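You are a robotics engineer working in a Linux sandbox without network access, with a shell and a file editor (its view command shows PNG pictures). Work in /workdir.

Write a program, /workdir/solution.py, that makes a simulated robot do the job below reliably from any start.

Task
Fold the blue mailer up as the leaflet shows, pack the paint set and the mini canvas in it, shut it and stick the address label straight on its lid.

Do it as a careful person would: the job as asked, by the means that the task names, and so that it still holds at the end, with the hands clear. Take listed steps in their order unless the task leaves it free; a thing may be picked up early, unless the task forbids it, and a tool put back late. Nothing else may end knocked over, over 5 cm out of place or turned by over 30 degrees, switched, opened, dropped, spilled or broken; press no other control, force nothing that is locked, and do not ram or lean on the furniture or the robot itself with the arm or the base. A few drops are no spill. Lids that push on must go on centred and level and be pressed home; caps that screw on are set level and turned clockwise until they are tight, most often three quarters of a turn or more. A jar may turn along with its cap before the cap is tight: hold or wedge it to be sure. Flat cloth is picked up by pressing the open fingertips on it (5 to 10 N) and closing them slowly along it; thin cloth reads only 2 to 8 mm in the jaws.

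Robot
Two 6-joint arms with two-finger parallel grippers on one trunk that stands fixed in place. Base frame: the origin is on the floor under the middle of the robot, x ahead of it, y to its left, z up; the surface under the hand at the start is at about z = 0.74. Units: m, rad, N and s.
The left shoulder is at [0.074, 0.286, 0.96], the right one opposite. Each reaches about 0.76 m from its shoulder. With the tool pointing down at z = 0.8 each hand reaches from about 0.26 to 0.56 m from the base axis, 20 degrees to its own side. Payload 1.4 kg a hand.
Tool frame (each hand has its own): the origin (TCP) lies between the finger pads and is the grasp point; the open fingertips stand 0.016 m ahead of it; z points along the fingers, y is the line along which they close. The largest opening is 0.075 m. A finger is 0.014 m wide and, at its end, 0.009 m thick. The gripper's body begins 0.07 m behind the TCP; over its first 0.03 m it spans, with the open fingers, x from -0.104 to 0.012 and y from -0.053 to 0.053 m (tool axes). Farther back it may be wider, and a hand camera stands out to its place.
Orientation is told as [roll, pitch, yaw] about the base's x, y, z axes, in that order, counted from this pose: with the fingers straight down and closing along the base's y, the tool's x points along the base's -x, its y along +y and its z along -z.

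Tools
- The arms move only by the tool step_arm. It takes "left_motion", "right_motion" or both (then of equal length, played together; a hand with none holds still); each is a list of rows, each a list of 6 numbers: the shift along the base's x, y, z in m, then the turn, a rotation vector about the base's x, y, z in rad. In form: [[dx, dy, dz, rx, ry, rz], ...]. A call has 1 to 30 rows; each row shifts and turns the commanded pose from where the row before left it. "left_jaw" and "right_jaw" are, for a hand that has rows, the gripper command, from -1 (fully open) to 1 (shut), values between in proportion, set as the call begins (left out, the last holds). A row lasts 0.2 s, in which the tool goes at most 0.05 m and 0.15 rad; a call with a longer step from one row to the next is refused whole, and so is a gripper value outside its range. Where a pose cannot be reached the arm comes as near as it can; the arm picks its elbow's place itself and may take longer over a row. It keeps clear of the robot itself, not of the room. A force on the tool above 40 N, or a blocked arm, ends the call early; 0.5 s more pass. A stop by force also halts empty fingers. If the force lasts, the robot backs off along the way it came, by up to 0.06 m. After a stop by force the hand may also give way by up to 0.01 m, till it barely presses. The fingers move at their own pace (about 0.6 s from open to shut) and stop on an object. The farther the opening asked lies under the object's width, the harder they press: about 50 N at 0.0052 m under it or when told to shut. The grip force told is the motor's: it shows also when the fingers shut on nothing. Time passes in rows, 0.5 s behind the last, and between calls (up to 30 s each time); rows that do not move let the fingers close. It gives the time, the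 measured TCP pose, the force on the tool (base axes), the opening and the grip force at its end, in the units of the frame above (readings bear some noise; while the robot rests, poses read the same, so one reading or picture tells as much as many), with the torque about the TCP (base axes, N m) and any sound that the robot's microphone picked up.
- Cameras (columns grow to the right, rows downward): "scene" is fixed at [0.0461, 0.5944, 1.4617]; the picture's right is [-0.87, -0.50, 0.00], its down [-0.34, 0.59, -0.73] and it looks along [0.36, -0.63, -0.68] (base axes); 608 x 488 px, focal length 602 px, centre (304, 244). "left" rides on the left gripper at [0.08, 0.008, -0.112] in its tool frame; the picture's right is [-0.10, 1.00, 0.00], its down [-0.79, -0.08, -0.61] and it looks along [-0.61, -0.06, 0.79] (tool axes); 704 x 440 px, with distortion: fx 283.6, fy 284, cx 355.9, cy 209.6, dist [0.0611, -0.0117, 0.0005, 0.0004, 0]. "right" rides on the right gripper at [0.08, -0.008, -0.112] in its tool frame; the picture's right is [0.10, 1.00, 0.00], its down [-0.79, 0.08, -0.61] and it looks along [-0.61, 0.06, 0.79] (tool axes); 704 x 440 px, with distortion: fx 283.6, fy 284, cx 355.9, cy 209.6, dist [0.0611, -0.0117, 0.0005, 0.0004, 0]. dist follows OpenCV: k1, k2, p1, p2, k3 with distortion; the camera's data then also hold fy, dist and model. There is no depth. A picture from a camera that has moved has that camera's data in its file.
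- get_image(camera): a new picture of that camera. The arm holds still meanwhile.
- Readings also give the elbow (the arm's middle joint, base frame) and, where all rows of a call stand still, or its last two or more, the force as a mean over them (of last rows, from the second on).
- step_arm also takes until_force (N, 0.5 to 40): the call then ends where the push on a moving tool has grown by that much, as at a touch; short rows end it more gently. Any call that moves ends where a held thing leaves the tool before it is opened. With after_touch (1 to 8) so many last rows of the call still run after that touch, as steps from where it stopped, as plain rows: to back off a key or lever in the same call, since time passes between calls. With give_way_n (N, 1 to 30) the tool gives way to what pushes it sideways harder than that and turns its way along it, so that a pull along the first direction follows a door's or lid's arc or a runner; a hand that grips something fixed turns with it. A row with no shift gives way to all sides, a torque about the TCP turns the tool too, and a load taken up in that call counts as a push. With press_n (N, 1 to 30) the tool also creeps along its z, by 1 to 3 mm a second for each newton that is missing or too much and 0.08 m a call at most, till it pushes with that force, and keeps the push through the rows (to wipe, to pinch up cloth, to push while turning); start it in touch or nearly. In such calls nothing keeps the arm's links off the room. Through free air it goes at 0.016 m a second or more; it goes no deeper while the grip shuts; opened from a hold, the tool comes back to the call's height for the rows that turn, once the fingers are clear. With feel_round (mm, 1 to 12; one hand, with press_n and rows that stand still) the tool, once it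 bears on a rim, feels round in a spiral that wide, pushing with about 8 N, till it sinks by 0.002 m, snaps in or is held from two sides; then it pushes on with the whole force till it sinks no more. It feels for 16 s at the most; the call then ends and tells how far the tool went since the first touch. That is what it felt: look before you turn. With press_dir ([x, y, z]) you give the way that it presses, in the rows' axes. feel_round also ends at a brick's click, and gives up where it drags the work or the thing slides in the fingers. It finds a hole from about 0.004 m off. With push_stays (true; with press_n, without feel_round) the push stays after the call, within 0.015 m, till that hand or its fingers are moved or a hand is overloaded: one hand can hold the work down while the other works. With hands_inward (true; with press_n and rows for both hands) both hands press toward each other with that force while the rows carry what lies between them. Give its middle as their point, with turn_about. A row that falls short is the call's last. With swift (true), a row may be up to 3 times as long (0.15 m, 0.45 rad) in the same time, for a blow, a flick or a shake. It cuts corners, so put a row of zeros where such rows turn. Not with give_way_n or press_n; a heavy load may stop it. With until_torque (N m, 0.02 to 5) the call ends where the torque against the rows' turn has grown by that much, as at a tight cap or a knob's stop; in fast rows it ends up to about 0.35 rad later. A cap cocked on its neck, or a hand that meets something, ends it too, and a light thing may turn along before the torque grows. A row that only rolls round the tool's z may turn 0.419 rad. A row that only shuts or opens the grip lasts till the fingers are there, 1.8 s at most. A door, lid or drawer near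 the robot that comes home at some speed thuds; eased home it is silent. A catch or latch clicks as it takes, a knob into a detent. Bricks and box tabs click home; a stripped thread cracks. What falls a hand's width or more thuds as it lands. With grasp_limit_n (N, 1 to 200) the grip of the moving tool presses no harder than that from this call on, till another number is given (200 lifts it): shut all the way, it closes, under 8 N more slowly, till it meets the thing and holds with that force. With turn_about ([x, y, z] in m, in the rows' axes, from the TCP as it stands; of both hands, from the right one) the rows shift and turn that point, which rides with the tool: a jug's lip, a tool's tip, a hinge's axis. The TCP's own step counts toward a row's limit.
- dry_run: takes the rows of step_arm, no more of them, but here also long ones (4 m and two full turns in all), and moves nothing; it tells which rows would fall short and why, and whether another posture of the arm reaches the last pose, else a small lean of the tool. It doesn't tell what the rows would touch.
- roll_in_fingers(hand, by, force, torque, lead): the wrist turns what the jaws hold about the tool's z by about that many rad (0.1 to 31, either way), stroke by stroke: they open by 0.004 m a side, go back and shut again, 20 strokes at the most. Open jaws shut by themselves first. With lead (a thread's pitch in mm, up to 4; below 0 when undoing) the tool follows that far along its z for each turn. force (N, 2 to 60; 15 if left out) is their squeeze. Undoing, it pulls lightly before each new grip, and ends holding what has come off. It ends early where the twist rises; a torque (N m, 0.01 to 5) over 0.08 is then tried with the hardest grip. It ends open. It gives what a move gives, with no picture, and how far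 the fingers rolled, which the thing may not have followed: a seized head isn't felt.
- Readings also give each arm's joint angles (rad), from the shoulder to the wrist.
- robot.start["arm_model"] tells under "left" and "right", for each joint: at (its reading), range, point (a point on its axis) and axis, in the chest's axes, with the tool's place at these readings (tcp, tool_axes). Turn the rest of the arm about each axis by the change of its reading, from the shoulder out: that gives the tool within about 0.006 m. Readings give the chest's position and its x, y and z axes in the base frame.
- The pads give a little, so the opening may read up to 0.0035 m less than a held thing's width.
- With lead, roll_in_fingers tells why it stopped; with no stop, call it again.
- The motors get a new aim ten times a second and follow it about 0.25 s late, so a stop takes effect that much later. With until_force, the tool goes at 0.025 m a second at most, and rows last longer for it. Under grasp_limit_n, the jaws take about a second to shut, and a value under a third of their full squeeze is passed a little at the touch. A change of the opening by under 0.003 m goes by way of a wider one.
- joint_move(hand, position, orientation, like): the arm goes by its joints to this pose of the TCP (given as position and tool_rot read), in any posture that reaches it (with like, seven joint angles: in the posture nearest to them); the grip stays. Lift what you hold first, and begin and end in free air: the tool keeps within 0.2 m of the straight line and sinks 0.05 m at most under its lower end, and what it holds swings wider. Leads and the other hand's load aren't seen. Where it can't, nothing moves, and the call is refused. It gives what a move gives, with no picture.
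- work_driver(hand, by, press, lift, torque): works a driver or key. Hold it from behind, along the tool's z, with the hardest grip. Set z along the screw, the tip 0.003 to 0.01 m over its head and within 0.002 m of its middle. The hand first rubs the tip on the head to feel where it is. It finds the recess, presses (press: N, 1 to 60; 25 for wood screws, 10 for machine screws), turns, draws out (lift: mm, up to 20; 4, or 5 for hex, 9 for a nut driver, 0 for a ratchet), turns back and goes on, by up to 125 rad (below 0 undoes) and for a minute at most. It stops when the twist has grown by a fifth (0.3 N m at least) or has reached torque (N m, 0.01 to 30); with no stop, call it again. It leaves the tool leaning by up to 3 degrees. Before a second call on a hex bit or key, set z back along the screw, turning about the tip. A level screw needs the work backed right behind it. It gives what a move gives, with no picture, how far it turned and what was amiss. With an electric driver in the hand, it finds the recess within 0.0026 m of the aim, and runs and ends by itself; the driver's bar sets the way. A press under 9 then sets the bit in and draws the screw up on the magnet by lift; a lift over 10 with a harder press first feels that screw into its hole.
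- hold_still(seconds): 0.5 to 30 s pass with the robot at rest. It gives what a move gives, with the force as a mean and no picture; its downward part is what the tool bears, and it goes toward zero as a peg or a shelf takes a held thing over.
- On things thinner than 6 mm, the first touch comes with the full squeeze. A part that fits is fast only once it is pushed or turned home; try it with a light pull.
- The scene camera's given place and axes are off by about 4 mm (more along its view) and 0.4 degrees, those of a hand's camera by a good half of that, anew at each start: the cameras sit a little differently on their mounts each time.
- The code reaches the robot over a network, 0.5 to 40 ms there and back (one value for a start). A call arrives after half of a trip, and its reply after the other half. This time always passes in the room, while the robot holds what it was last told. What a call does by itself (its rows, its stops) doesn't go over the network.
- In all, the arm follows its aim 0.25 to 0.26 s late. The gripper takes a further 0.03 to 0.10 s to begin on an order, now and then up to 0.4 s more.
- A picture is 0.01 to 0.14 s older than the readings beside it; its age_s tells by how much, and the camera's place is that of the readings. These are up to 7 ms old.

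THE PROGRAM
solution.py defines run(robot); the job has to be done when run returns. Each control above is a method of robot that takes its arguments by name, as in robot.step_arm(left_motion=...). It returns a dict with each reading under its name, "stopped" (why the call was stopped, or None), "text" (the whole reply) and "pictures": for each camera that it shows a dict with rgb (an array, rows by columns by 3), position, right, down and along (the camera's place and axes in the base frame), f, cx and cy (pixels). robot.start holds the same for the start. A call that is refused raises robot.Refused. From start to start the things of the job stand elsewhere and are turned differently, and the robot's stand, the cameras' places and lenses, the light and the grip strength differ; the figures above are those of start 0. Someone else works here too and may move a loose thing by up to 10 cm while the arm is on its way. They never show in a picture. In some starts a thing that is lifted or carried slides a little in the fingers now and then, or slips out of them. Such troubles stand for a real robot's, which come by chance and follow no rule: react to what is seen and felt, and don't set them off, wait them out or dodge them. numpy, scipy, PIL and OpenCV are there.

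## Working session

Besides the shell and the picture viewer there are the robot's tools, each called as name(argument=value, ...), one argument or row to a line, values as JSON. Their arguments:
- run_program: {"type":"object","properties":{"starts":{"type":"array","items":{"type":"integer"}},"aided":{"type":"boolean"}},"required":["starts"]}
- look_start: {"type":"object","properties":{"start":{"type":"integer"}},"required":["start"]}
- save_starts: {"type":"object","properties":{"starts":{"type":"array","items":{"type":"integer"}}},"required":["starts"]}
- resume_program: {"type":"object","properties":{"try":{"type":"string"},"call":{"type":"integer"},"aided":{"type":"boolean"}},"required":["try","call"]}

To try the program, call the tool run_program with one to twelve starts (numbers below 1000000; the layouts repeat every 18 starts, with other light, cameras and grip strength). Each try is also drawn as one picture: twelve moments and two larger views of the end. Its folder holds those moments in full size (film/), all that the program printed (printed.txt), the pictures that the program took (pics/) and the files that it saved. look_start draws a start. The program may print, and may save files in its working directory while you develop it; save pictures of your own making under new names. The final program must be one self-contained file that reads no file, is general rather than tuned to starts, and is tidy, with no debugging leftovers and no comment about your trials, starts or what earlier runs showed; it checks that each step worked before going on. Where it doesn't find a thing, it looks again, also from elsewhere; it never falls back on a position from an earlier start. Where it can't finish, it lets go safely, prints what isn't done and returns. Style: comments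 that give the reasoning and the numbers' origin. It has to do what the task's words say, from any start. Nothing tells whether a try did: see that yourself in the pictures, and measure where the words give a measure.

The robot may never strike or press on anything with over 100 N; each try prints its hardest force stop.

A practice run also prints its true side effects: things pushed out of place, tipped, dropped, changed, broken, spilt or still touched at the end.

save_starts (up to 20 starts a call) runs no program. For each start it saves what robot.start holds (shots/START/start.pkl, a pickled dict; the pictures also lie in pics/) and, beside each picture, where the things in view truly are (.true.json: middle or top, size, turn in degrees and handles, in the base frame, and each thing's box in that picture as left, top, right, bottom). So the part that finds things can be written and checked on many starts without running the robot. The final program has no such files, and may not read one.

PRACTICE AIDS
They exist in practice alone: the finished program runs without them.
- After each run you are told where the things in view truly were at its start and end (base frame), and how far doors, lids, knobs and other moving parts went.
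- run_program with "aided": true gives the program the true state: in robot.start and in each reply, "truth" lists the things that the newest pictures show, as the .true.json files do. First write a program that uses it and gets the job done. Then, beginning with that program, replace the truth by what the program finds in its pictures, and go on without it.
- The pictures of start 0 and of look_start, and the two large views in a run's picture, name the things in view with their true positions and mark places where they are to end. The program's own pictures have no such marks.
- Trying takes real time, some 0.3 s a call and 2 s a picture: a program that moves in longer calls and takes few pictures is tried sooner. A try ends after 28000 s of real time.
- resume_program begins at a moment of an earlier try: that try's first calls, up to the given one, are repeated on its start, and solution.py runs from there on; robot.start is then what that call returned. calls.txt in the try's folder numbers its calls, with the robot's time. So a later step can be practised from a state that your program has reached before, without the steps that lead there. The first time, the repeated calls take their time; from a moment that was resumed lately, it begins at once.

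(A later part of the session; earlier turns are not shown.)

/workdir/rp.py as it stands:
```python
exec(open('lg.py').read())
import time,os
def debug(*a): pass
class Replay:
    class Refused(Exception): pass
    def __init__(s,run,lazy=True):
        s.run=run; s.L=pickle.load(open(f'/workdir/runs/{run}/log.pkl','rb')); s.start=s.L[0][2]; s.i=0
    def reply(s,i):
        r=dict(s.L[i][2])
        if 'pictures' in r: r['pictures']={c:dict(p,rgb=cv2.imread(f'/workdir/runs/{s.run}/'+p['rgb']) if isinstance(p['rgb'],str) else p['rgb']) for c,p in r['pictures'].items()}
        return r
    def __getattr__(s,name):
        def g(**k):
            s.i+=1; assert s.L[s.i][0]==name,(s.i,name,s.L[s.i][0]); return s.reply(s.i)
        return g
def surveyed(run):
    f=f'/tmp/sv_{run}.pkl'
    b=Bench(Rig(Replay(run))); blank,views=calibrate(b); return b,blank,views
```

run_program(
  starts=[83,84,85,86,87,88,89,97,99],
  aided=true,
)

```text
start 83: the program ran to its end; ended at 1376 s after 826 calls; force stops 1, the hardest at 40 N; side effects: none; picture: runs/087_start83/film.png
truly, at the start (base frame, m): blue mailer middle [0.225, -0.174, 0.741], turned -91.0 degrees; paint set middle [0.338, -0.382, 0.749], turned -135.0 degrees; blue mailer inside top [0.229, -0.174, 0.743], turned -91.0 degrees; mini canvas middle [0.452, -0.282, 0.75], turned 59.0 degrees; address label middle [0.352, 0.23, 0.815], turned -88.0 degrees; blue mailer left inner wall middle [0.227, 0.009, 0.741], turned to -0.0 degrees (shut 90.0, open 0.0); blue mailer left wall top middle [0.227, -0.023, 0.741], turned to -0.0 degrees (shut 90.0, open 0.0); blue mailer left back ear middle [0.303, -0.068, 0.741], turned to 0.0 degrees (shut 90.0, open 0.0); blue mailer left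 outer wall middle [0.226, -0.056, 0.741], turned to -0.0 degrees (shut 90.0, open 0.0); blue mailer left lid wing middle [0.381, -0.077, 0.741], turned to 0.0 degrees (shut 90.0, open 0.0); blue mailer back wall middle [0.304, -0.174, 0.741], turned to -0.0 degrees (shut 90.0, open 0.0); blue mailer right back ear middle [0.301, -0.281, 0.741], turned to 0.0 degrees (shut 90.0, open 0.0); blue mailer right wall top middle [0.223, -0.324, 0.741], turned to -0.0 degrees (shut 90.0, open 0.0); blue mailer right inner wall middle [0.223, -0.356, 0.741], turned to -0.0 degrees (shut 90.0, open 0.0); blue mailer right outer wall middle [0.224, -0.292, 0.741], turned to 0.0 degrees (shut 90.0, open 0.0); blue mailer lid middle [0.38, -0.175, 0.741], turned to -0.0 degrees (shut 90.0, open 0.0)
truly, at the end (base frame, m): address label middle [0.416, -0.127, 0.8], turned -114.0 degrees; easel cheek middle [0.281, -0.558, 0.827], turned -90.0 degrees; easel cheek middle [0.281, -0.6, 0.827], turned -90.0 degrees; blue mailer left wall top middle [0.363, -0.217, 0.801], turned to 89.0 degrees (shut 90.0, open 0.0); easel parts holder middle [0.28, -0.6, 0.749], turned -90.0 degrees; blue mailer left outer wall middle [0.362, -0.22, 0.771], turned to 89.5 degrees (shut 90.0, open 0.0); blue mailer left lid wing middle [0.365, -0.21, 0.777], turned to 89.0 degrees (shut 90.0, open 0.0); label feeder middle [0.4, 0.232, 0.777], turned -88.0 degrees; cross bar middle [0.28, -0.642, 0.764], turned 0.0 degrees; blue mailer lid middle [0.402, -0.142, 0.798], turned to 91.5 degrees (shut 90.0, open 0.0); blue mailer back wall middle [0.359, -0.12, 0.771], turned to 91.3 degrees (shut 90.0, open 0.0); blue mailer front wall middle [0.446, -0.164, 0.771], turned to 89.1 degrees (shut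 90.0, open 0.0); easel foot middle [0.275, -0.785, 0.752], turned -90.0 degrees; blue mailer right wall top middle [0.441, -0.066, 0.801], turned to 87.6 degrees (shut 90.0, open 0.0); blue mailer right inner wall middle [0.44, -0.069, 0.772], turned to 91.7 degrees (shut 90.0, open 0.0)
truly, parts that move: blue mailer left inner wall turns from 90 (shut) to 0 (open) degrees: -0 at the start, -0.2 to 110.4 on the way, 90.3 at the end; blue mailer left wall top turns from 90 (shut) to 0 (open) degrees: -0 at the start, -0.2 to 107.7 on the way, 89 at the end; blue mailer left back ear turns from 90 (shut) to 0 (open) degrees: 0 at the start, -78.8 to 144.1 on the way, 89.4 at the end; blue mailer left outer wall turns from 90 (shut) to 0 (open) degrees: -0 at the start, -0.3 to 90 on the way, 89.5 at the end; blue mailer left lid wing turns from 90 (shut) to 0 (open) degrees: 0 at the start, 0 to 161.8 on the way, 89 at the end; blue mailer back wall turns from 90 (shut) to 0 (open) degrees: -0 at the start, -0.2 to 163 on the way, 91.3 at the end; blue mailer right back ear turns from 90 (shut) to 0 (open) degrees: 0 at the start, -78.8 to 146.3 on the way, 89.4 at the end; blue mailer right wall top turns from 90 (shut) to 0 (open) degrees: -0 at the start, -0.4 to 100 on the way, 87.6 at the end

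start 84: the program ran to its end; ended at 1445 s after 892 calls; force stops 1, the hardest at 40 N; side effects: none; picture: runs/087_start84/film.png
truly, at the start (base frame, m): blue mailer middle [0.473, -0.049, 0.742], turned 106.0 degrees; paint set middle [0.436, -0.34, 0.749], turned 56.0 degrees; blue mailer inside top [0.469, -0.05, 0.743], turned 106.0 degrees; mini canvas middle [0.66, -0.36, 0.748], turned -158.0 degrees; address label middle [0.543, 0.231, 0.815], turned -91.0 degrees; blue mailer left lid wing middle [0.351, -0.186, 0.742], turned to 0.0 degrees (shut 90.0, open 0.0); blue mailer right lid wing middle [0.296, 0.003, 0.742], turned to -0.0 degrees (shut 90.0, open 0.0); blue mailer left back ear middle [0.428, -0.172, 0.742], turned to 0.0 degrees (shut 90.0, open 0.0); blue mailer right back ear middle [0.37, 0.032, 0.742], turned to -0.0 degrees (shut 90.0, open 0.0); blue mailer lid middle [0.323, -0.092, 0.742], turned to -0.1 degrees (shut 90.0, open 0.0); blue mailer tuck flap middle [0.253, -0.112, 0.741], turned to -0.0 degrees (shut 90.0, open 0.0); blue mailer left wall top middle [0.514, -0.194, 0.742], turned to -0.0 degrees (shut 90.0, open 0.0); blue mailer left inner wall middle [0.523, -0.225, 0.742], turned to -0.0 degrees (shut 90.0, open 0.0); blue mailer left outer wall middle [0.505, -0.162, 0.742], turned to -0.0 degrees (shut 90.0, open 0.0); blue mailer back wall middle [0.397, -0.071, 0.742], turned to -0.1 degrees (shut 90.0, open 0.0); blue mailer right wall top middle [0.431, 0.096, 0.742], turned to -0.0 degrees (shut 90.0, open 0.0)
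truly, at the end (base frame, m): blue mailer middle [0.352, 0.105, 0.741], turned -45.0 degrees; blue mailer inside top [0.355, 0.108, 0.743], turned -45.0 degrees; address label middle [0.366, 0.095, 0.8], turned -45.0 degrees; easel cheek middle [0.431, -0.558, 0.827], turned -90.0 degrees; easel cheek middle [0.431, -0.6, 0.827], turned -90.0 degrees; blue mailer left wall top middle [0.291, 0.165, 0.801], turned to 80.8 degrees (shut 90.0, open 0.0); blue mailer left outer wall middle [0.289, 0.167, 0.771], turned to 89.6 degrees (shut 90.0, open 0.0); blue mailer left inner wall middle [0.294, 0.162, 0.773], turned to 98.4 degrees (shut 90.0, open 0.0); easel parts holder middle [0.43, -0.6, 0.749], turned -90.0 degrees; cross bar middle [0.43, -0.642, 0.764], turned 0.0 degrees; blue mailer back wall middle [0.386, 0.14, 0.771], turned to 90.6 degrees (shut 90.0, open 0.0); blue mailer lid middle [0.353, 0.105, 0.798], turned to 92.2 degrees (shut 90.0, open 0.0); blue mailer tuck flap middle [0.32, 0.072, 0.77], turned to 87.3 degrees (shut 90.0, open 0.0); blue mailer front wall middle [0.318, 0.07, 0.771], turned to 89.8 degrees (shut 90.0, open 0.0); label feeder middle [0.591, 0.23, 0.777], turned -91.0 degrees; blue mailer right wall top middle [0.413, 0.045, 0.801], turned to 90.1 degrees (shut 90.0, open 0.0)
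truly, parts that move: blue mailer left lid wing turns from 90 (shut) to 0 (open) degrees: 0 at the start, 0 to 160.8 on the way, 89.1 at the end; blue mailer right lid wing turns from 90 (shut) to 0 (open) degrees: -0 at the start, -0 to 161.4 on the way, 94.8 at the end; blue mailer left back ear turns from 90 (shut) to 0 (open) degrees: 0 at the start, -78.4 to 146.1 on the way, 89.4 at the end; blue mailer right back ear turns from 90 (shut) to 0 (open) degrees: -0 at the start, -78.4 to 146.6 on the way, 89.4 at the end; blue mailer lid turns from 90 (shut) to 0 (open) degrees: -0.1 at the start, -102 to 93.8 on the way, 92.2 at the end; blue mailer tuck flap turns from 90 (shut) to 0 (open) degrees: -0 at the start, -0 to 128.1 on the way, 87.3 at the end; blue mailer left wall top turns from 90 (shut) to 0 (open) degrees: -0 at the start, -0 to 96.7 on the way, 80.8 at the end; blue mailer left inner wall turns from 90 (shut) to 0 (open) degrees: -0 at the start, -0.7 to 110.1 on the way, 98.4 at the end

start 85: the program ran to its end; ended at 1222 s after 760 calls; force stops 2, the hardest at 40 N; side effects: none; picture: runs/087_start85/film.png
truly, at the start (base frame, m): blue mailer middle [0.44, 0.053, 0.742], turned -135.0 degrees; paint set middle [0.34, -0.204, 0.749], turned -138.0 degrees; blue mailer inside top [0.442, 0.05, 0.743], turned -135.0 degrees; mini canvas middle [0.392, -0.323, 0.748], turned -79.0 degrees; address label middle [0.313, 0.354, 0.815], turned -83.0 degrees; blue mailer right inner wall middle [0.31, -0.077, 0.742], turned to -0.0 degrees (shut 90.0, open 0.0); blue mailer right wall top middle [0.333, -0.054, 0.742], turned to -0.0 degrees (shut 90.0, open 0.0); blue mailer front wall middle [0.384,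 0.108, 0.742], turned to -0.0 degrees (shut 90.0, open 0.0); blue mailer right outer wall middle [0.356, -0.031, 0.742], turned to -0.0 degrees (shut 90.0, open 0.0); blue mailer right back ear middle [0.419, -0.077, 0.742], turned to -0.0 degrees (shut 90.0, open 0.0); blue mailer right front ear middle [0.31, 0.032, 0.742], turned to -0.0 degrees (shut 90.0, open 0.0); blue mailer right lid wing middle [0.48, -0.127, 0.742], turned to -0.0 degrees (shut 90.0, open 0.0); blue mailer left front ear middle [0.46, 0.182, 0.742], turned to -0.0 degrees (shut 90.0, open 0.0); label feeder middle [0.361, 0.36, 0.777], turned -83.0 degrees; blue mailer left outer wall middle [0.523, 0.136, 0.742], turned to -0.0 degrees (shut 90.0, open 0.0); blue mailer back wall middle [0.495, -0.003, 0.742], turned to -0.0 degrees (shut 90.0, open 0.0)
truly, at the end (base frame, m): blue mailer middle [0.376, 0.023, 0.741], turned 62.0 degrees; address label middle [0.379, 0.043, 0.801], turned -115.0 degrees; easel cheek middle [0.381, -0.458, 0.827], turned -90.0 degrees; easel cheek middle [0.381, -0.5, 0.827], turned -90.0 degrees; label feeder middle [0.361, 0.36, 0.777], turned -83.0 degrees; easel parts holder middle [0.38, -0.5, 0.749], turned -90.0 degrees; cross bar middle [0.38, -0.542, 0.764], turned 0.0 degrees; easel foot middle [0.375, -0.685, 0.752], turned -90.0 degrees; blue mailer right wall top middle [0.416, 0.098, 0.801], turned to 83.7 degrees (shut 90.0, open 0.0); blue mailer right outer wall middle [0.418, 0.101, 0.771], turned to 89.6 degrees (shut 90.0, open 0.0); blue mailer right lid wing middle [0.41, 0.09, 0.777], turned to 94.5 degrees (shut 90.0, open 0.0); blue mailer right inner wall middle [0.414, 0.095, 0.773], turned to 95.6 degrees (shut 90.0, open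 0.0); blue mailer left wall top middle [0.336, -0.053, 0.801], turned to 82.0 degrees (shut 90.0, open 0.0); blue mailer left outer wall middle [0.335, -0.056, 0.771], turned to 89.6 degrees (shut 90.0, open 0.0); blue mailer back wall middle [0.333, 0.045, 0.771], turned to 91.3 degrees (shut 90.0, open 0.0); blue mailer left inner wall middle [0.338, -0.049, 0.773], turned to 97.2 degrees (shut 90.0, open 0.0)
truly, parts that move: blue mailer right inner wall turns from 90 (shut) to 0 (open) degrees: -0 at the start, -0.3 to 109.3 on the way, 95.6 at the end; blue mailer right wall top turns from 90 (shut) to 0 (open) degrees: -0 at the start, -0 to 108.7 on the way, 83.7 at the end; blue mailer front wall turns from 90 (shut) to 0 (open) degrees: -0 at the start, -0 to 160.2 on the way, 89.1 at the end; blue mailer right outer wall turns from 90 (shut) to 0 (open) degrees: -0 at the start, -0.3 to 90.4 on the way, 89.6 at the end; blue mailer right back ear turns from 90 (shut) to 0 (open) degrees: -0 at the start, -77.3 to 90 on the way, 89.4 at the end; blue mailer right front ear turns from 90 (shut) to 0 (open) degrees: -0 at the start, -75.9 to 146.5 on the way, 89.4 at the end; blue mailer right lid wing turns from 90 (shut) to 0 (open) degrees: -0 at the start, -0 to 160.3 on the way, 94.5 at the end; blue mailer left front ear turns from 90 (shut) to 0 (open) degrees: -0 at the start, -75.9 to 146.3 on the way, 89.4 at the end

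start 86: the program ran to its end; ended at 1304 s after 783 calls; force stops 1, the hardest at 44 N; side effects: none; picture: runs/087_start86/film.png
truly, at the start (base frame, m): blue mailer middle [0.22, -0.174, 0.741], turned -87.0 degrees; paint set middle [0.475, -0.437, 0.749], turned -171.0 degrees; blue mailer inside top [0.224, -0.174, 0.743], turned -87.0 degrees; mini canvas middle [0.24, -0.451, 0.748], turned 67.0 degrees; address label middle [0.404, 0.236, 0.815], turned -128.0 degrees; blue mailer left back ear middle [0.292, -0.065, 0.741], turned to 0.0 degrees (shut 90.0, open 0.0); blue mailer right back ear middle [0.302, -0.277, 0.741], turned to 0.0 degrees (shut 90.0, open 0.0); blue mailer left outer wall middle [0.214, -0.057, 0.741], turned to -0.0 degrees (shut 90.0, open 0.0); blue mailer left wall top middle [0.213, -0.024, 0.741], turned to -0.0 degrees (shut 90.0, open 0.0); blue mailer right wall top middle [0.227, -0.325, 0.741], turned to -0.0 degrees (shut 90.0, open 0.0); blue mailer right outer wall middle [0.226, -0.292, 0.741], turned to -0.0 degrees (shut 90.0, open 0.0); blue mailer left inner wall middle [0.211, 0.008, 0.741], turned to -0.0 degrees (shut 90.0, open 0.0); blue mailer right inner wall middle [0.229, -0.357, 0.741], turned to -0.0 degrees (shut 90.0, open 0.0); blue mailer right lid wing middle [0.38, -0.265, 0.741], turned to 0.0 degrees (shut 90.0, open 0.0); blue mailer left lid wing middle [0.37, -0.069, 0.741], turned to 0.0 degrees (shut 90.0, open 0.0); blue mailer back wall middle [0.299, -0.171, 0.741], turned to -0.0 degrees (shut 90.0, open 0.0)
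truly, at the end (base frame, m): address label middle [0.354, -0.086, 0.8], turned -149.0 degrees; easel cheek middle [0.281, -0.558, 0.827], turned -90.0 degrees; easel cheek middle [0.281, -0.6, 0.827], turned -90.0 degrees; easel parts holder middle [0.28, -0.6, 0.749], turned -90.0 degrees; cross bar middle [0.28, -0.642, 0.764], turned 0.0 degrees; blue mailer right wall top middle [0.293, -0.116, 0.801], turned to 82.5 degrees (shut 90.0, open 0.0); blue mailer right outer wall middle [0.29, -0.117, 0.771], turned to 89.6 degrees (shut 90.0, open 0.0); blue mailer right lid wing middle [0.301, -0.113, 0.777], turned to 89.1 degrees (shut 90.0, open 0.0); blue mailer right inner wall middle [0.296, -0.114, 0.773], turned to 96.7 degrees (shut 90.0, open 0.0); blue mailer back wall middle [0.391, -0.116, 0.771], turned to 90.5 degrees (shut 90.0, open 0.0); blue mailer lid middle [0.367, -0.074, 0.798], turned to 92.2 degrees (shut 90.0, open 0.0); easel foot middle [0.275, -0.785, 0.752], turned -90.0 degrees; blue mailer tuck flap middle [0.344, -0.033, 0.77], turned to 87.3 degrees (shut 90.0, open 0.0); blue mailer front wall middle [0.342, -0.031, 0.771], turned to 89.9 degrees (shut 90.0, open 0.0)
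truly, parts that move: blue mailer left back ear turns from 90 (shut) to 0 (open) degrees: 0 at the start, -78.2 to 145.6 on the way, 90 at the end; blue mailer right back ear turns from 90 (shut) to 0 (open) degrees: 0 at the start, -78.2 to 145.6 on the way, 89.4 at the end; blue mailer left outer wall turns from 90 (shut) to 0 (open) degrees: -0 at the start, -0.3 to 90.4 on the way, 89.5 at the end; blue mailer left wall top turns from 90 (shut) to 0 (open) degrees: -0 at the start, -0 to 108.8 on the way, 85.4 at the end; blue mailer right wall top turns from 90 (shut) to 0 (open) degrees: -0 at the start, -0.6 to 106.9 on the way, 82.5 at the end; blue mailer right outer wall turns from 90 (shut) to 0 (open) degrees: -0 at the start, -0.3 to 90.3 on the way, 89.6 at the end; blue mailer left inner wall turns from 90 (shut) to 0 (open) degrees: -0 at the start, -0.2 to 109.1 on the way, 93.9 at the end; blue mailer right inner wall turns from 90 (shut) to 0 (open) degrees: -0 at the start, -0.3 to 104.8 on the way, 96.7 at the end

start 87: the program ran to its end; ended at 1333 s after 844 calls; force stops 2, the hardest at 50 N; side effects: none; picture: runs/087_start87/film.png
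truly, at the start (base frame, m): blue mailer middle [0.393, 0.045, 0.742], turned 68.0 degrees; paint set middle [0.235, -0.211, 0.749], turned 154.0 degrees; blue mailer inside top [0.39, 0.047, 0.743], turned 68.0 degrees; mini canvas middle [0.36, -0.314, 0.748], turned -110.0 degrees; address label middle [0.283, 0.324, 0.815], turned -66.0 degrees; blue mailer left inner wall middle [0.326, -0.125, 0.742], turned to -0.0 degrees (shut 90.0, open 0.0); blue mailer left wall top middle [0.338, -0.095, 0.742], turned to -0.0 degrees (shut 90.0, open 0.0); blue mailer left outer wall middle [0.35, -0.064, 0.742], turned to -0.0 degrees (shut 90.0, open 0.0); blue mailer left back ear middle [0.283, -0.025, 0.742], turned to -0.0 degrees (shut 90.0, open 0.0); blue mailer left front ear middle [0.426, -0.082, 0.742], turned to -0.0 degrees (shut 90.0, open 0.0); blue mailer left lid wing middle [0.213, 0.011, 0.742], turned to -0.0 degrees (shut 90.0, open 0.0); blue mailer lid middle [0.249, 0.103, 0.742], turned to -0.0 degrees (shut 90.0, open 0.0); blue mailer back wall middle [0.32, 0.074, 0.742], turned to -0.0 degrees (shut 90.0, open 0.0); blue mailer tuck flap middle [0.181, 0.129, 0.742], turned to 0.0 degrees (shut 90.0, open 0.0); blue mailer front wall middle [0.466, 0.017, 0.742], turned to -0.0 degrees (shut 90.0, open 0.0); blue mailer right lid wing middle [0.285, 0.194, 0.742], turned to -0.0 degrees (shut 90.0, open 0.0)
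truly, at the end (base frame, m): blue mailer middle [0.347, 0.057, 0.741], turned 120.0 degrees; paint set middle [0.242, -0.201, 0.749], turned 155.0 degrees; blue mailer inside top [0.344, 0.055, 0.743], turned 120.0 degrees; mini canvas middle [0.36, -0.314, 0.748], turned -110.0 degrees; address label middle [0.283, 0.324, 0.815], turned -66.0 degrees; easel cheek middle [0.281, -0.458, 0.827], turned -90.0 degrees; easel cheek middle [0.281, -0.5, 0.827], turned -90.0 degrees; label feeder middle [0.327, 0.343, 0.777], turned -66.0 degrees; easel parts holder middle [0.28, -0.5, 0.749], turned -90.0 degrees; cross bar middle [0.28, -0.542, 0.764], turned 0.0 degrees; blue mailer right wall top middle [0.305, 0.131, 0.801], turned to 89.5 degrees (shut 90.0, open 0.0); blue mailer right outer wall middle [0.303, 0.134, 0.771], turned to 89.5 degrees (shut 90.0, open 0.0); easel foot middle [0.275, -0.685, 0.752], turned -90.0 degrees; blue mailer right inner wall middle [0.306, 0.127, 0.772], turned to 89.8 degrees (shut 90.0, open 0.0); blue mailer right lid wing middle [0.234, 0.078, 0.84], turned to 96.0 degrees (shut 90.0, open 0.0); blue mailer right back ear middle [0.278, 0.115, 0.771], turned to 89.4 degrees (shut 90.0, open 0.0)
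truly, parts that move: blue mailer left inner wall turns from 90 (shut) to 0 (open) degrees: -0 at the start, -0.1 to 108.2 on the way, 84.8 at the end; blue mailer left wall top turns from 90 (shut) to 0 (open) degrees: -0 at the start, -0.2 to 110.3 on the way, 94.5 at the end; blue mailer left outer wall turns from 90 (shut) to 0 (open) degrees: -0 at the start, -0.3 to 90 on the way, 89.5 at the end; blue mailer left back ear turns from 90 (shut) to 0 (open) degrees: -0 at the start, -78.8 to 146.1 on the way, 89.4 at the end; blue mailer left front ear turns from 90 (shut) to 0 (open) degrees: -0 at the start, -61.1 to 144 on the way, 89.4 at the end; blue mailer left lid wing turns from 90 (shut) to 0 (open) degrees: -0 at the start, -0 to 161.6 on the way, 88 at the end; blue mailer lid turns from 90 (shut) to 0 (open) degrees: -0 at the start, -101.7 to 7.3 on the way, -58.5 at the end; blue mailer back wall turns from 90 (shut) to 0 (open) degrees: -0 at the start, -0.1 to 163.1 on the way, 84.9 at the end

start 88: the program ran to its end; ended at 1301 s after 834 calls; force stops 7, the hardest at 42 N; side effects: none; picture: runs/087_start88/film.png
truly, at the start (base frame, m): blue mailer middle [0.376, 0.03, 0.742], turned -41.0 degrees; paint set middle [0.457, -0.311, 0.749], turned 2.0 degrees; blue mailer inside top [0.379, 0.033, 0.743], turned -41.0 degrees; mini canvas middle [0.296, -0.157, 0.748], turned -93.0 degrees; address label middle [0.376, 0.307, 0.815], turned -63.0 degrees; blue mailer left outer wall middle [0.287, 0.107, 0.742], turned to -0.1 degrees (shut 90.0, open 0.0); blue mailer left back ear middle [0.346, 0.158, 0.742], turned to 0.0 degrees (shut 90.0, open 0.0); blue mailer left wall top middle [0.262,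 0.129, 0.742], turned to -0.0 degrees (shut 90.0, open 0.0); blue mailer left inner wall middle [0.238, 0.15, 0.742], turned to -0.0 degrees (shut 90.0, open 0.0); blue mailer right front ear middle [0.406, -0.098, 0.742], turned to -0.0 degrees (shut 90.0, open 0.0); blue mailer front wall middle [0.325, -0.029, 0.742], turned to -0.0 degrees (shut 90.0, open 0.0); blue mailer left front ear middle [0.246, 0.041, 0.742], turned to -0.0 degrees (shut 90.0, open 0.0); blue mailer left lid wing middle [0.404, 0.212, 0.742], turned to -0.0 degrees (shut 90.0, open 0.0); blue mailer back wall middle [0.428, 0.09, 0.742], turned to -0.1 degrees (shut 90.0, open 0.0); blue mailer lid middle [0.478, 0.148, 0.742], turned to -0.0 degrees (shut 90.0, open 0.0); blue mailer right outer wall middle [0.466, -0.047, 0.742], turned to -0.0 degrees (shut 90.0, open 0.0)
truly, at the end (base frame, m): blue mailer middle [0.369, -0.026, 0.741], turned 48.0 degrees; address label middle [0.381, -0.015, 0.801], turned -133.0 degrees; easel cheek middle [0.381, -0.458, 0.827], turned -90.0 degrees; easel cheek middle [0.381, -0.5, 0.827], turned -90.0 degrees; label feeder middle [0.419, 0.328, 0.777], turned -63.0 degrees; easel parts holder middle [0.38, -0.5, 0.749], turned -90.0 degrees; cross bar middle [0.38, -0.542, 0.764], turned 0.0 degrees; easel foot middle [0.375, -0.685, 0.752], turned -90.0 degrees; blue mailer left wall top middle [0.312, -0.089, 0.801], turned to 86.7 degrees (shut 90.0, open 0.0); blue mailer left outer wall middle [0.31, -0.092, 0.771], turned to 89.5 degrees (shut 90.0, open 0.0); blue mailer left lid wing middle [0.316, -0.082, 0.778], turned to 89.0 degrees (shut 90.0, open 0.0); blue mailer front wall middle [0.406, -0.058, 0.771], turned to 89.1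 degrees (shut 90.0, open 0.0); blue mailer tuck flap middle [0.403, -0.056, 0.772], turned to 88.2 degrees (shut 90.0, open 0.0); blue mailer lid middle [0.368, -0.025, 0.799], turned to 91.3 degrees (shut 90.0, open 0.0)
truly, parts that move: blue mailer left outer wall turns from 90 (shut) to 0 (open) degrees: -0.1 at the start, -0.3 to 90.4 on the way, 89.5 at the end; blue mailer left back ear turns from 90 (shut) to 0 (open) degrees: 0 at the start, -78.8 to 146.6 on the way, 89.4 at the end; blue mailer left wall top turns from 90 (shut) to 0 (open) degrees: -0 at the start, -0.1 to 99.6 on the way, 86.7 at the end; blue mailer left inner wall turns from 90 (shut) to 0 (open) degrees: -0 at the start, -0.2 to 109.3 on the way, 92.5 at the end; blue mailer right front ear turns from 90 (shut) to 0 (open) degrees: -0 at the start, -57.5 to 146.4 on the way, 89.4 at the end; blue mailer front wall turns from 90 (shut) to 0 (open) degrees: -0 at the start, -0 to 152.9 on the way, 89.1 at the end; blue mailer left front ear turns from 90 (shut) to 0 (open) degrees: -0 at the start, -57.5 to 143.1 on the way, 89.4 at the end; blue mailer left lid wing turns from 90 (shut) to 0 (open) degrees: -0 at the start, -0 to 160.3 on the way, 89 at the end

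start 89: the program ran to its end; ended at 1237 s after 754 calls; force stops 0; side effects: none; picture: runs/087_start89/film.png
truly, at the start (base frame, m): blue mailer middle [0.281, -0.039, 0.741], turned -74.0 degrees; paint set middle [0.353, -0.39, 0.749], turned 86.0 degrees; blue mailer inside top [0.284, -0.038, 0.743], turned -74.0 degrees; mini canvas middle [0.249, -0.421, 0.748], turned -129.0 degrees; address label middle [0.276, 0.237, 0.815], turned -84.0 degrees; blue mailer left outer wall middle [0.248, 0.074, 0.741], turned to -0.0 degrees (shut 90.0, open 0.0); blue mailer back wall middle [0.356, -0.017, 0.741], turned to -0.0 degrees (shut 90.0, open 0.0); blue mailer left back ear middle [0.325, 0.084, 0.741], turned to 0.0 degrees (shut 90.0, open 0.0); blue mailer left wall top middle [0.238, 0.106, 0.741], turned to -0.0 degrees (shut 90.0, open 0.0); blue mailer front wall middle [0.205, -0.061, 0.741], turned to 0.0 degrees (shut 90.0, open 0.0); blue mailer left front ear middle [0.177, 0.041, 0.741], turned to -0.0 degrees (shut 90.0, open 0.0); blue mailer right inner wall middle [0.332, -0.215, 0.741], turned to -0.0 degrees (shut 90.0, open 0.0); blue mailer right wall top middle [0.323, -0.184, 0.741], turned to -0.0 degrees (shut 90.0, open 0.0); blue mailer left inner wall middle [0.23, 0.136, 0.741], turned to -0.0 degrees (shut 90.0, open 0.0); blue mailer right outer wall middle [0.314, -0.153, 0.741], turned to -0.0 degrees (shut 90.0, open 0.0); blue mailer lid middle [0.43, 0.004, 0.741], turned to -0.0 degrees (shut 90.0, open 0.0)
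truly, at the end (base frame, m): address label middle [0.414, -0.169, 0.8], turned -136.0 degrees; easel cheek middle [0.281, -0.558, 0.827], turned -90.0 degrees; easel cheek middle [0.281, -0.6, 0.827], turned -90.0 degrees; blue mailer left wall top middle [0.336, -0.24, 0.801], turned to 83.7 degrees (shut 90.0, open 0.0); label feeder middle [0.324, 0.242, 0.777], turned -84.0 degrees; blue mailer left outer wall middle [0.334, -0.242, 0.771], turned to 89.6 degrees (shut 90.0, open 0.0); blue mailer left lid wing middle [0.34, -0.233, 0.777], turned to 89.0 degrees (shut 90.0, open 0.0); easel parts holder middle [0.28, -0.6, 0.749], turned -90.0 degrees; cross bar middle [0.28, -0.642, 0.764], turned 0.0 degrees; blue mailer lid middle [0.396, -0.179, 0.798], turned to 91.6 degrees (shut 90.0, open 0.0); blue mailer front wall middle [0.431, -0.214, 0.771], turned to 89.1 degrees (shut 90.0, open 0.0); blue mailer tuck flap middle [0.429, -0.211, 0.77], turned to 88.0 degrees (shut 90.0, open 0.0); blue mailer back wall middle [0.361, -0.145, 0.771], turned to 91.2 degrees (shut 90.0, open 0.0); blue mailer right wall top middle [0.456, -0.118, 0.8], turned to 91.0 degrees (shut 90.0, open 0.0); blue mailer right inner wall middle [0.453, -0.121, 0.772], turned to 88.3 degrees (shut 90.0, open 0.0); blue mailer right outer wall middle [0.458, -0.116, 0.771], turned to 89.5 degrees (shut 90.0, open 0.0)
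truly, parts that move: blue mailer left outer wall turns from 90 (shut) to 0 (open) degrees: -0 at the start, -0.3 to 90 on the way, 89.6 at the end; blue mailer back wall turns from 90 (shut) to 0 (open) degrees: -0 at the start, -0.2 to 162.5 on the way, 91.2 at the end; blue mailer left back ear turns from 90 (shut) to 0 (open) degrees: 0 at the start, -78.5 to 145.9 on the way, 89.4 at the end; blue mailer left wall top turns from 90 (shut) to 0 (open) degrees: -0 at the start, -0 to 106.1 on the way, 83.7 at the end; blue mailer front wall turns from 90 (shut) to 0 (open) degrees: 0 at the start, 0 to 155.5 on the way, 89.1 at the end; blue mailer left front ear turns from 90 (shut) to 0 (open) degrees: -0 at the start, -61 to 141.7 on the way, 89.4 at the end; blue mailer right inner wall turns from 90 (shut) to 0 (open) degrees: -0 at the start, -0.6 to 110.9 on the way, 88.3 at the end; blue mailer right wall top turns from 90 (shut) to 0 (open) degrees: -0 at the start, -0 to 109.3 on the way, 91 at the end

start 97: the program ran to its end; ended at 1365 s after 851 calls; force stops 3, the hardest at 40 N; side effects: none; picture: runs/087_start97/film.png
truly, at the start (base frame, m): blue mailer middle [0.362, -0.031, 0.741], turned -110.0 degrees; paint set middle [0.493, -0.265, 0.75], turned 102.0 degrees; blue mailer inside top [0.366, -0.032, 0.743], turned -110.0 degrees; mini canvas middle [0.409, -0.436, 0.748], turned 106.0 degrees; address label middle [0.53, 0.19, 0.815], turned -84.0 degrees; blue mailer right inner wall middle [0.298, -0.202, 0.741], turned to -0.0 degrees (shut 90.0, open 0.0); blue mailer right wall top middle [0.309, -0.172, 0.741], turned to -0.0 degrees (shut 90.0, open 0.0); blue mailer right outer wall middle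 [0.321, -0.141, 0.741], turned to -0.0 degrees (shut 90.0, open 0.0); blue mailer right back ear middle [0.397, -0.157, 0.741], turned to 0.0 degrees (shut 90.0, open 0.0); blue mailer right front ear middle [0.253, -0.104, 0.741], turned to -0.0 degrees (shut 90.0, open 0.0); blue mailer right lid wing middle [0.473, -0.177, 0.741], turned to -0.0 degrees (shut 90.0, open 0.0); blue mailer back wall middle [0.436, -0.058, 0.741], turned to -0.0 degrees (shut 90.0, open 0.0); blue mailer front wall middle [0.289, -0.004, 0.741], turned to 0.0 degrees (shut 90.0, open 0.0); blue mailer lid middle [0.508, -0.085, 0.741], turned to -0.0 degrees (shut 90.0, open 0.0); easel cheek middle [0.381, -0.558, 0.827], turned -90.0 degrees; blue mailer left inner wall middle [0.425, 0.141, 0.741], turned to 0.0 degrees (shut 90.0, open 0.0)
truly, at the end (base frame, m): blue mailer middle [0.407, -0.009, 0.741], turned 65.0 degrees; address label middle [0.408, 0.012, 0.801], turned -114.0 degrees; easel cheek middle [0.381, -0.558, 0.827], turned -90.0 degrees; easel cheek middle [0.381, -0.6, 0.827], turned -90.0 degrees; easel parts holder middle [0.38, -0.6, 0.749], turned -90.0 degrees; cross bar middle [0.38, -0.642, 0.764], turned 0.0 degrees; blue mailer left wall top middle [0.372, -0.087, 0.801], turned to 80.8 degrees (shut 90.0, open 0.0); blue mailer left outer wall middle [0.37, -0.09, 0.771], turned to 89.6 degrees (shut 90.0, open 0.0); blue mailer left inner wall middle [0.373, -0.083, 0.773], turned to 98.4 degrees (shut 90.0, open 0.0); blue mailer right wall top middle [0.443, 0.068, 0.8], turned to 93.9 degrees (shut 90.0, open 0.0); label feeder middle [0.577, 0.194, 0.777], turned -84.0 degrees; blue mailer right outer wall middle [0.444, 0.071, 0.771], turned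 to 89.5 degrees (shut 90.0, open 0.0)
truly, parts that move: blue mailer right inner wall turns from 90 (shut) to 0 (open) degrees: -0 at the start, -0.7 to 109.8 on the way, 85.4 at the end; blue mailer right wall top turns from 90 (shut) to 0 (open) degrees: -0 at the start, -0.1 to 97.8 on the way, 93.9 at the end; blue mailer right outer wall turns from 90 (shut) to 0 (open) degrees: -0 at the start, -0.3 to 90.3 on the way, 89.5 at the end; blue mailer right back ear turns from 90 (shut) to 0 (open) degrees: 0 at the start, -78.8 to 146.6 on the way, 89.4 at the end; blue mailer right front ear turns from 90 (shut) to 0 (open) degrees: -0 at the start, -75.9 to 146.7 on the way, 89.4 at the end; blue mailer right lid wing turns from 90 (shut) to 0 (open) degrees: -0 at the start, -0 to 161.2 on the way, 89 at the end; blue mailer back wall turns from 90 (shut) to 0 (open) degrees: -0 at the start, -0.2 to 162.9 on the way, 91.3 at the end; blue mailer front wall turns from 90 (shut) to 0 (open) degrees: 0 at the start, 0 to 160.2 on the way, 89.1 at the end

start 99: the program ran to its end; ended at 1339 s after 826 calls; force stops 5, the hardest at 40 N; side effects: none; picture: runs/087_start99/film.png
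truly, at the start (base frame, m): blue mailer middle [0.514, -0.089, 0.742], turned 33.0 degrees; paint set middle [0.506, -0.414, 0.749], turned -70.0 degrees; blue mailer inside top [0.512, -0.086, 0.743], turned 33.0 degrees; mini canvas middle [0.354, -0.437, 0.748], turned 107.0 degrees; address label middle [0.453, 0.245, 0.815], turned -90.0 degrees; blue mailer left lid wing middle [0.347, -0.013, 0.742], turned to -0.0 degrees (shut 90.0, open 0.0); blue mailer tuck flap middle [0.389, 0.102, 0.742], turned to 0.0 degrees (shut 90.0, open 0.0); blue mailer lid middle [0.429, 0.041, 0.742], turned to -0.0 degrees (shut 90.0, open 0.0); blue mailer left inner wall middle [0.361, -0.189, 0.742], turned to -0.0 degrees (shut 90.0, open 0.0); blue mailer left back ear middle [0.383, -0.083, 0.742], turned to -0.0 degrees (shut 90.0, open 0.0); blue mailer left wall top middle [0.388, -0.172, 0.742], turned to -0.0 degrees (shut 90.0, open 0.0); blue mailer left front ear middle [0.467, -0.212, 0.742], turned to -0.0 degrees (shut 90.0, open 0.0); blue mailer left outer wall middle [0.415, -0.154, 0.742], turned to -0.0 degrees (shut 90.0, open 0.0); blue mailer back wall middle [0.471, -0.023, 0.742], turned to -0.0 degrees (shut 90.0, open 0.0); easel cheek middle [0.431, -0.558, 0.827], turned -90.0 degrees; blue mailer right lid wing middle [0.512, 0.095, 0.742], turned to -0.0 degrees (shut 90.0, open 0.0)
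truly, at the end (base frame, m): address label middle [0.412, -0.107, 0.801], turned -146.0 degrees; easel cheek middle [0.431, -0.558, 0.827], turned -90.0 degrees; easel cheek middle [0.431, -0.6, 0.827], turned -90.0 degrees; easel parts holder middle [0.43, -0.6, 0.749], turned -90.0 degrees; blue mailer right wall top middle [0.353, -0.143, 0.801], turned to 81.9 degrees (shut 90.0, open 0.0); cross bar middle [0.43, -0.642, 0.764], turned 0.0 degrees; blue mailer right outer wall middle [0.35, -0.145, 0.771], turned to 89.6 degrees (shut 90.0, open 0.0); blue mailer right lid wing middle [0.362, -0.138, 0.777], turned to 95.4 degrees (shut 90.0, open 0.0); label feeder middle [0.501, 0.245, 0.777], turned -90.0 degrees; blue mailer back wall middle [0.451, -0.138, 0.771], turned to 91.3 degrees (shut 90.0, open 0.0); blue mailer lid middle [0.425, -0.097, 0.799], turned to 90.8 degrees (shut 90.0, open 0.0); blue mailer front wall middle [0.398, -0.055, 0.771], turned to 89.0 degrees (shut 90.0, open 0.0)
truly, parts that move: blue mailer left lid wing turns from 90 (shut) to 0 (open) degrees: -0 at the start, -0 to 160 on the way, 89 at the end; blue mailer tuck flap turns from 90 (shut) to 0 (open) degrees: 0 at the start, 0 to 127.8 on the way, 88.8 at the end; blue mailer lid turns from 90 (shut) to 0 (open) degrees: -0 at the start, -98.7 to 92.5 on the way, 90.8 at the end; blue mailer left inner wall turns from 90 (shut) to 0 (open) degrees: -0 at the start, -0.5 to 107.9 on the way, 95.6 at the end; blue mailer left back ear turns from 90 (shut) to 0 (open) degrees: -0 at the start, -78.5 to 146.3 on the way, 89.4 at the end; blue mailer left wall top turns from 90 (shut) to 0 (open) degrees: -0 at the start, -0 to 107 on the way, 83.6 at the end; blue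 mailer left front ear turns from 90 (shut) to 0 (open) degrees: -0 at the start, -30.8 to 144.2 on the way, 89.4 at the end; blue mailer left outer wall turns from 90 (shut) to 0 (open) degrees: -0 at the start, -0.2 to 90 on the way, 89.6 at the end
```

```bash
cd /workdir; W=190 ./f 'Stopped|!!|mailer is|askew|lid has|shove|aside|ERR.*pos'; ./l 087_start87 | tail -42 | cut -c1-190
```

```text
## 087_start83
aside canvas [ 0.45 -0.28] right (-1, -24) [ 0.52 -0.46]
aside paint set [ 0.33 -0.38] right (1, 0) [ 0.34 -0.46]
The mailer is folded, packed, shut and labelled.
## 087_start84
aside paint set [ 0.43 -0.34] right (1, 0) [ 0.44 -0.48]
!! the jaws missed the ear
The mailer is folded, packed, shut and labelled.
## 087_start85
The mailer is folded, packed, shut and labelled.
## 087_start86
aside canvas [ 0.24 -0.45] right (1, 0) [ 0.34 -0.48]
The mailer is folded, packed, shut and labelled.
## 087_start87
 look 0 0.61 [ 0.41 -0.04] 94 ?front ERR pos 5,0 | 
 look 0 0.61 [ 0.38 -0.01] 100 ?front ERR pos 4,-1 | riw=90 rwt=89 
Stopped because it didn't work to pack the paint set. Not done: pack the paint set, pack the canvas, shut the lid, stick the label on, press the label down.
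## 087_start88
The mailer is folded, packed, shut and labelled.
## 087_start89
 look 1 0.46 [ 0.42 -0.1 ] 99 lid=-55 tuck=77 ERR pos 4,-0 | 
 look 0 0.50 [ 0.39 -0.17] 46 lid=89 tuck=88 ERR pos 4,0 frontE-:89/78 | fw=89 l=91 tf=88 
The mailer is folded, packed, shut and labelled.
## 087_start97
aside paint set [ 0.49 -0.27] right (-1, 0) [ 0.52 -0.48]
!! the label has been moved
The mailer is folded, packed, shut and labelled.
## 087_start99
shove left [139.15 100.69 3.13] [ 0.51 -0.13] 23.025 0.018
!! the label has been moved
The mailer is folded, packed, shut and labelled.
 find paint set [-152. 187. 0.] [-5. 2.] 0 0
 look 0 0.48 [ 0.41 -0.05] 93 | 
station [ 0.38 -0.02] 100 [26.34] 38.146
 slide right front 3
 look 0 0.61 [ 0.38 -0.01] 100 ?front ERR pos 4,-1 | riw=90 rwt=89 
 look 1 0.55 [ 0.38 -0.01] 100 | 
-- pack the paint set right (1, 12)
 quality paint set 0.656
 find paint set [-167. 179. 0.] [-4. 1.] 0 0
 quality paint set 0.616
 find paint set [-166. 178. 0.] [-5. 1.] 0 0
 look 0 0.47 [ 0.38 -0.01] 100 | 
station [0.36 0.02] 115 [26.8] 38.146
 slide right front 3
 look 0 0.50 [0.37 0.01] 114 | 
-- pack the paint set right (-1, 12)
 quality paint set 0.664
 find paint set [-150. 214. 0.] [-4. 0.] 0 0
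 quality paint set 0.615
 find paint set [-148. 213. 0.] [-5. 0.] 0 0
 look 0 0.49 [0.37 0.02] 114 | 
-- pack the paint set right (1, 12)
 quality paint set 0.643
 find paint set [-148. 213. 0.] [-5. 1.] -1 0
 quality paint set 0.615
 find paint set [-147. 210. 0.] [-5. 0.] 0 0
 look 0 0.48 [0.37 0.02] 114 | 
station [0.34 0.05] 114 [21.87] 37.828
 slide right front 3
 look 0 0.51 [0.34 0.04] 114 | 
station [0.34 0.06] 121 [26.8] 36.414
 slide right front 2
 look 0 0.47 [0.34 0.06] 121 | 
-- pack the paint set right (-1, 12)
 quality paint set 0.64
 find paint set [-171. 225. 0.] [-4. 1.] 0 0
 quality paint set 0.608
 find paint set [-169. 222. 0.] [-5. 1.] 0 0
 look 0 0.48 [0.34 0.06] 120 | liw=85 lwt=94 
== mark z 841
 t 1327 cpu 176
Stopped because it didn't work to pack the paint set. Not done: pack the paint set, pack the canvas, shut the lid, stick the label on, press the label down.
```

View /workdir/runs/087_start87/film.png

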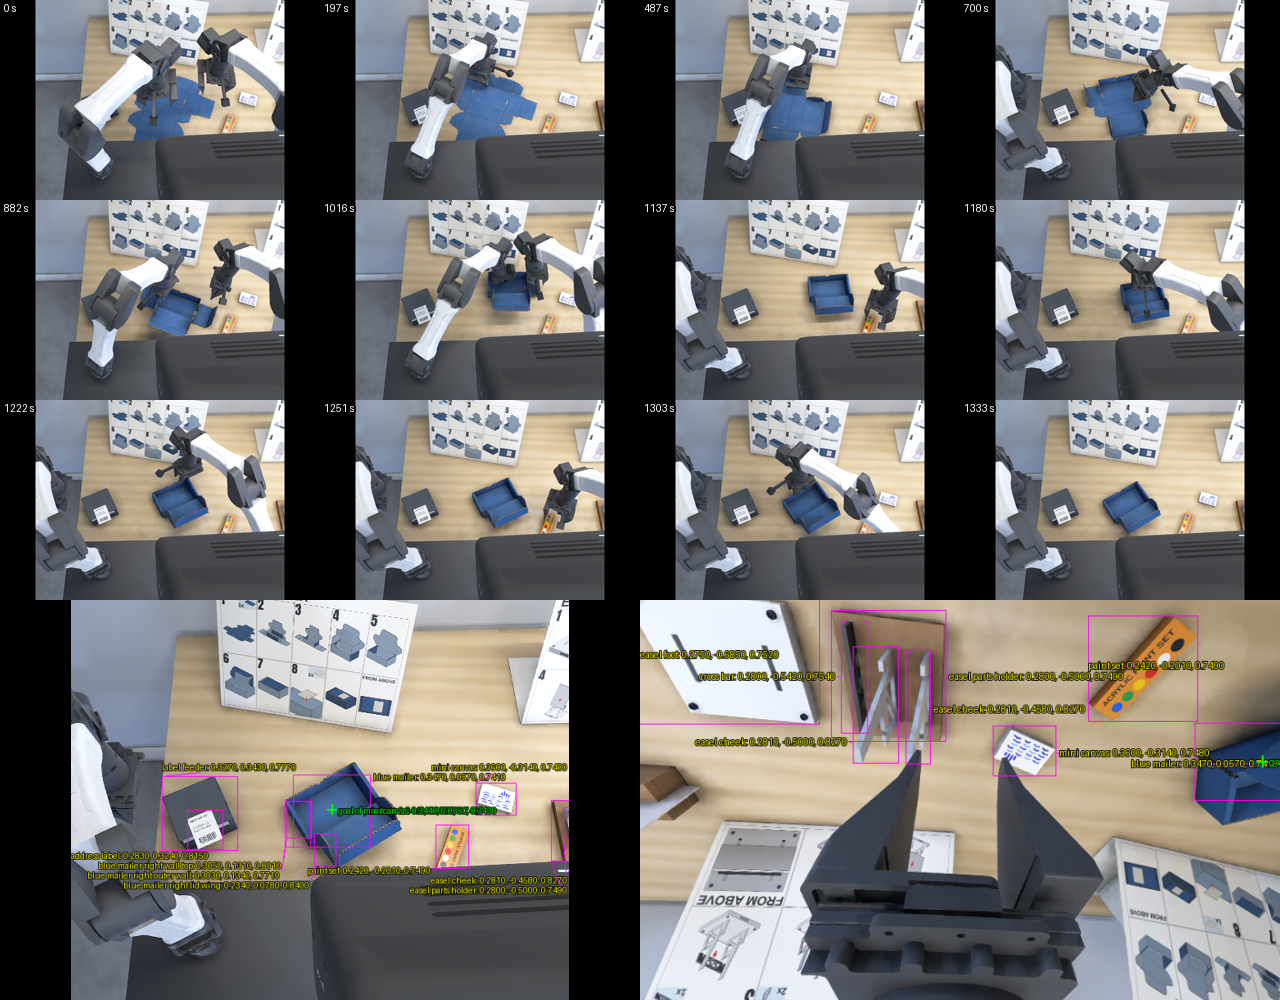

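```bash
cd /workdir; export OMP_NUM_THREADS=1 OPENBLAS_NUM_THREADS=1; cat t14.py; python3 t14.py 087_start87 | tail -5; grep -n "mark g" runs/087_start87/out.txt; python3 t14.py 087_start87 826 841
```

```text
exec(open('rp.py').read())
run=sys.argv[1]; L=pickle.load(open(f'runs/{run}/log.pkl','rb'))
if len(sys.argv)==2:
    for i,(n,k,r) in enumerate(L):
        if r.get('stopped') or 'out of reach' in r.get('text',''): print(i,n,str(r.get('stopped'))[:70])
else:
    for i in range(int(sys.argv[2]),int(sys.argv[3])):
        n,k,r=L[i]; o=[i,n[:5]]
        if n=='get_image': continue
        for h in HANDS:
            m=k.get(h+'_motion')
            o+=['|',len(m) if m else '-',(np.sum(m,0)[:3]*1000).round().astype(int) if m else '',(np.array(r[h+'_position'])*1000).round().astype(int),np.array(r[h+'_ft_force']).round().astype(int),round(r[h+'_opening']*1000)]
        print(*o,'STOP'*bool(r.get('stopped')),'MEET'*('meet the' in r['text']))
596 step_arm stopped in row 5 (left hand): the held thing left the tool; the comman
601 step_arm stopped in row 3 (left hand): the held thing left the tool; the comman
663 step_arm stopped in row 3 (right hand): the held thing left the tool; the comma
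671 step_arm stopped in row 3 (right hand): the held thing left the tool; the comma
672 joint_move stopped (right hand): the held thing left the tool; the commanded pose
124:== mark g 699
826 step_ | -  [254 414 981] [ 0  0 -1] 0 | 5 [  2   0 -75] [ 240 -201  762] [-2  0  3] 62  
827 step_ | -  [254 414 981] [-1  0 -1] 0 | 5 [0 0 0] [ 241 -201  760] [-1  0  0] 37  
828 step_ | -  [254 414 981] [0 0 1] 0 | 4 [-1  0 75] [ 240 -200  836] [-2 -1 -3] 37  
829 step_ | -  [254 414 981] [0 0 0] 0 | 10 [103 262   4] [344  60 842] [-6 -5  0] 37  
830 step_ | -  [254 414 981] [ 0  0 -1] 0 | 3 [  0   0 -60] [344  60 786] [ 0  0 12] 37  
831 step_ | -  [254 414 981] [1 0 0] 0 | 2 [  0   0 -15] [344  59 780] [-3 -3 28] 37  
832 step_ | -  [254 414 981] [ 0  0 -1] 0 | 4 [ 0  0 75] [345  60 837] [ 4  4 -2] 37  
833 step_ | -  [254 414 981] [ 0 -1 -1] 0 | 10 [-103 -262   -4] [ 241 -199  837] [1 1 1] 37  
834 step_ | -  [254 414 981] [0 0 0] 0 | 3 [  1   0 -60] [ 242 -199  778] [0 1 2] 37  
835 step_ | -  [254 414 981] [0 0 0] 0 | 2 [  0   0 -15] [ 242 -200  762] [-2  0  1] 37  
836 step_ | -  [254 414 981] [1 0 0] 0 | 3 [0 0 0] [ 241 -200  762] [-2  1  2] 46  
837 step_ | -  [254 414 981] [0 0 0] 0 | 4 [-1  0 75] [ 240 -200  835] [ 0  0 -2] 46  
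```

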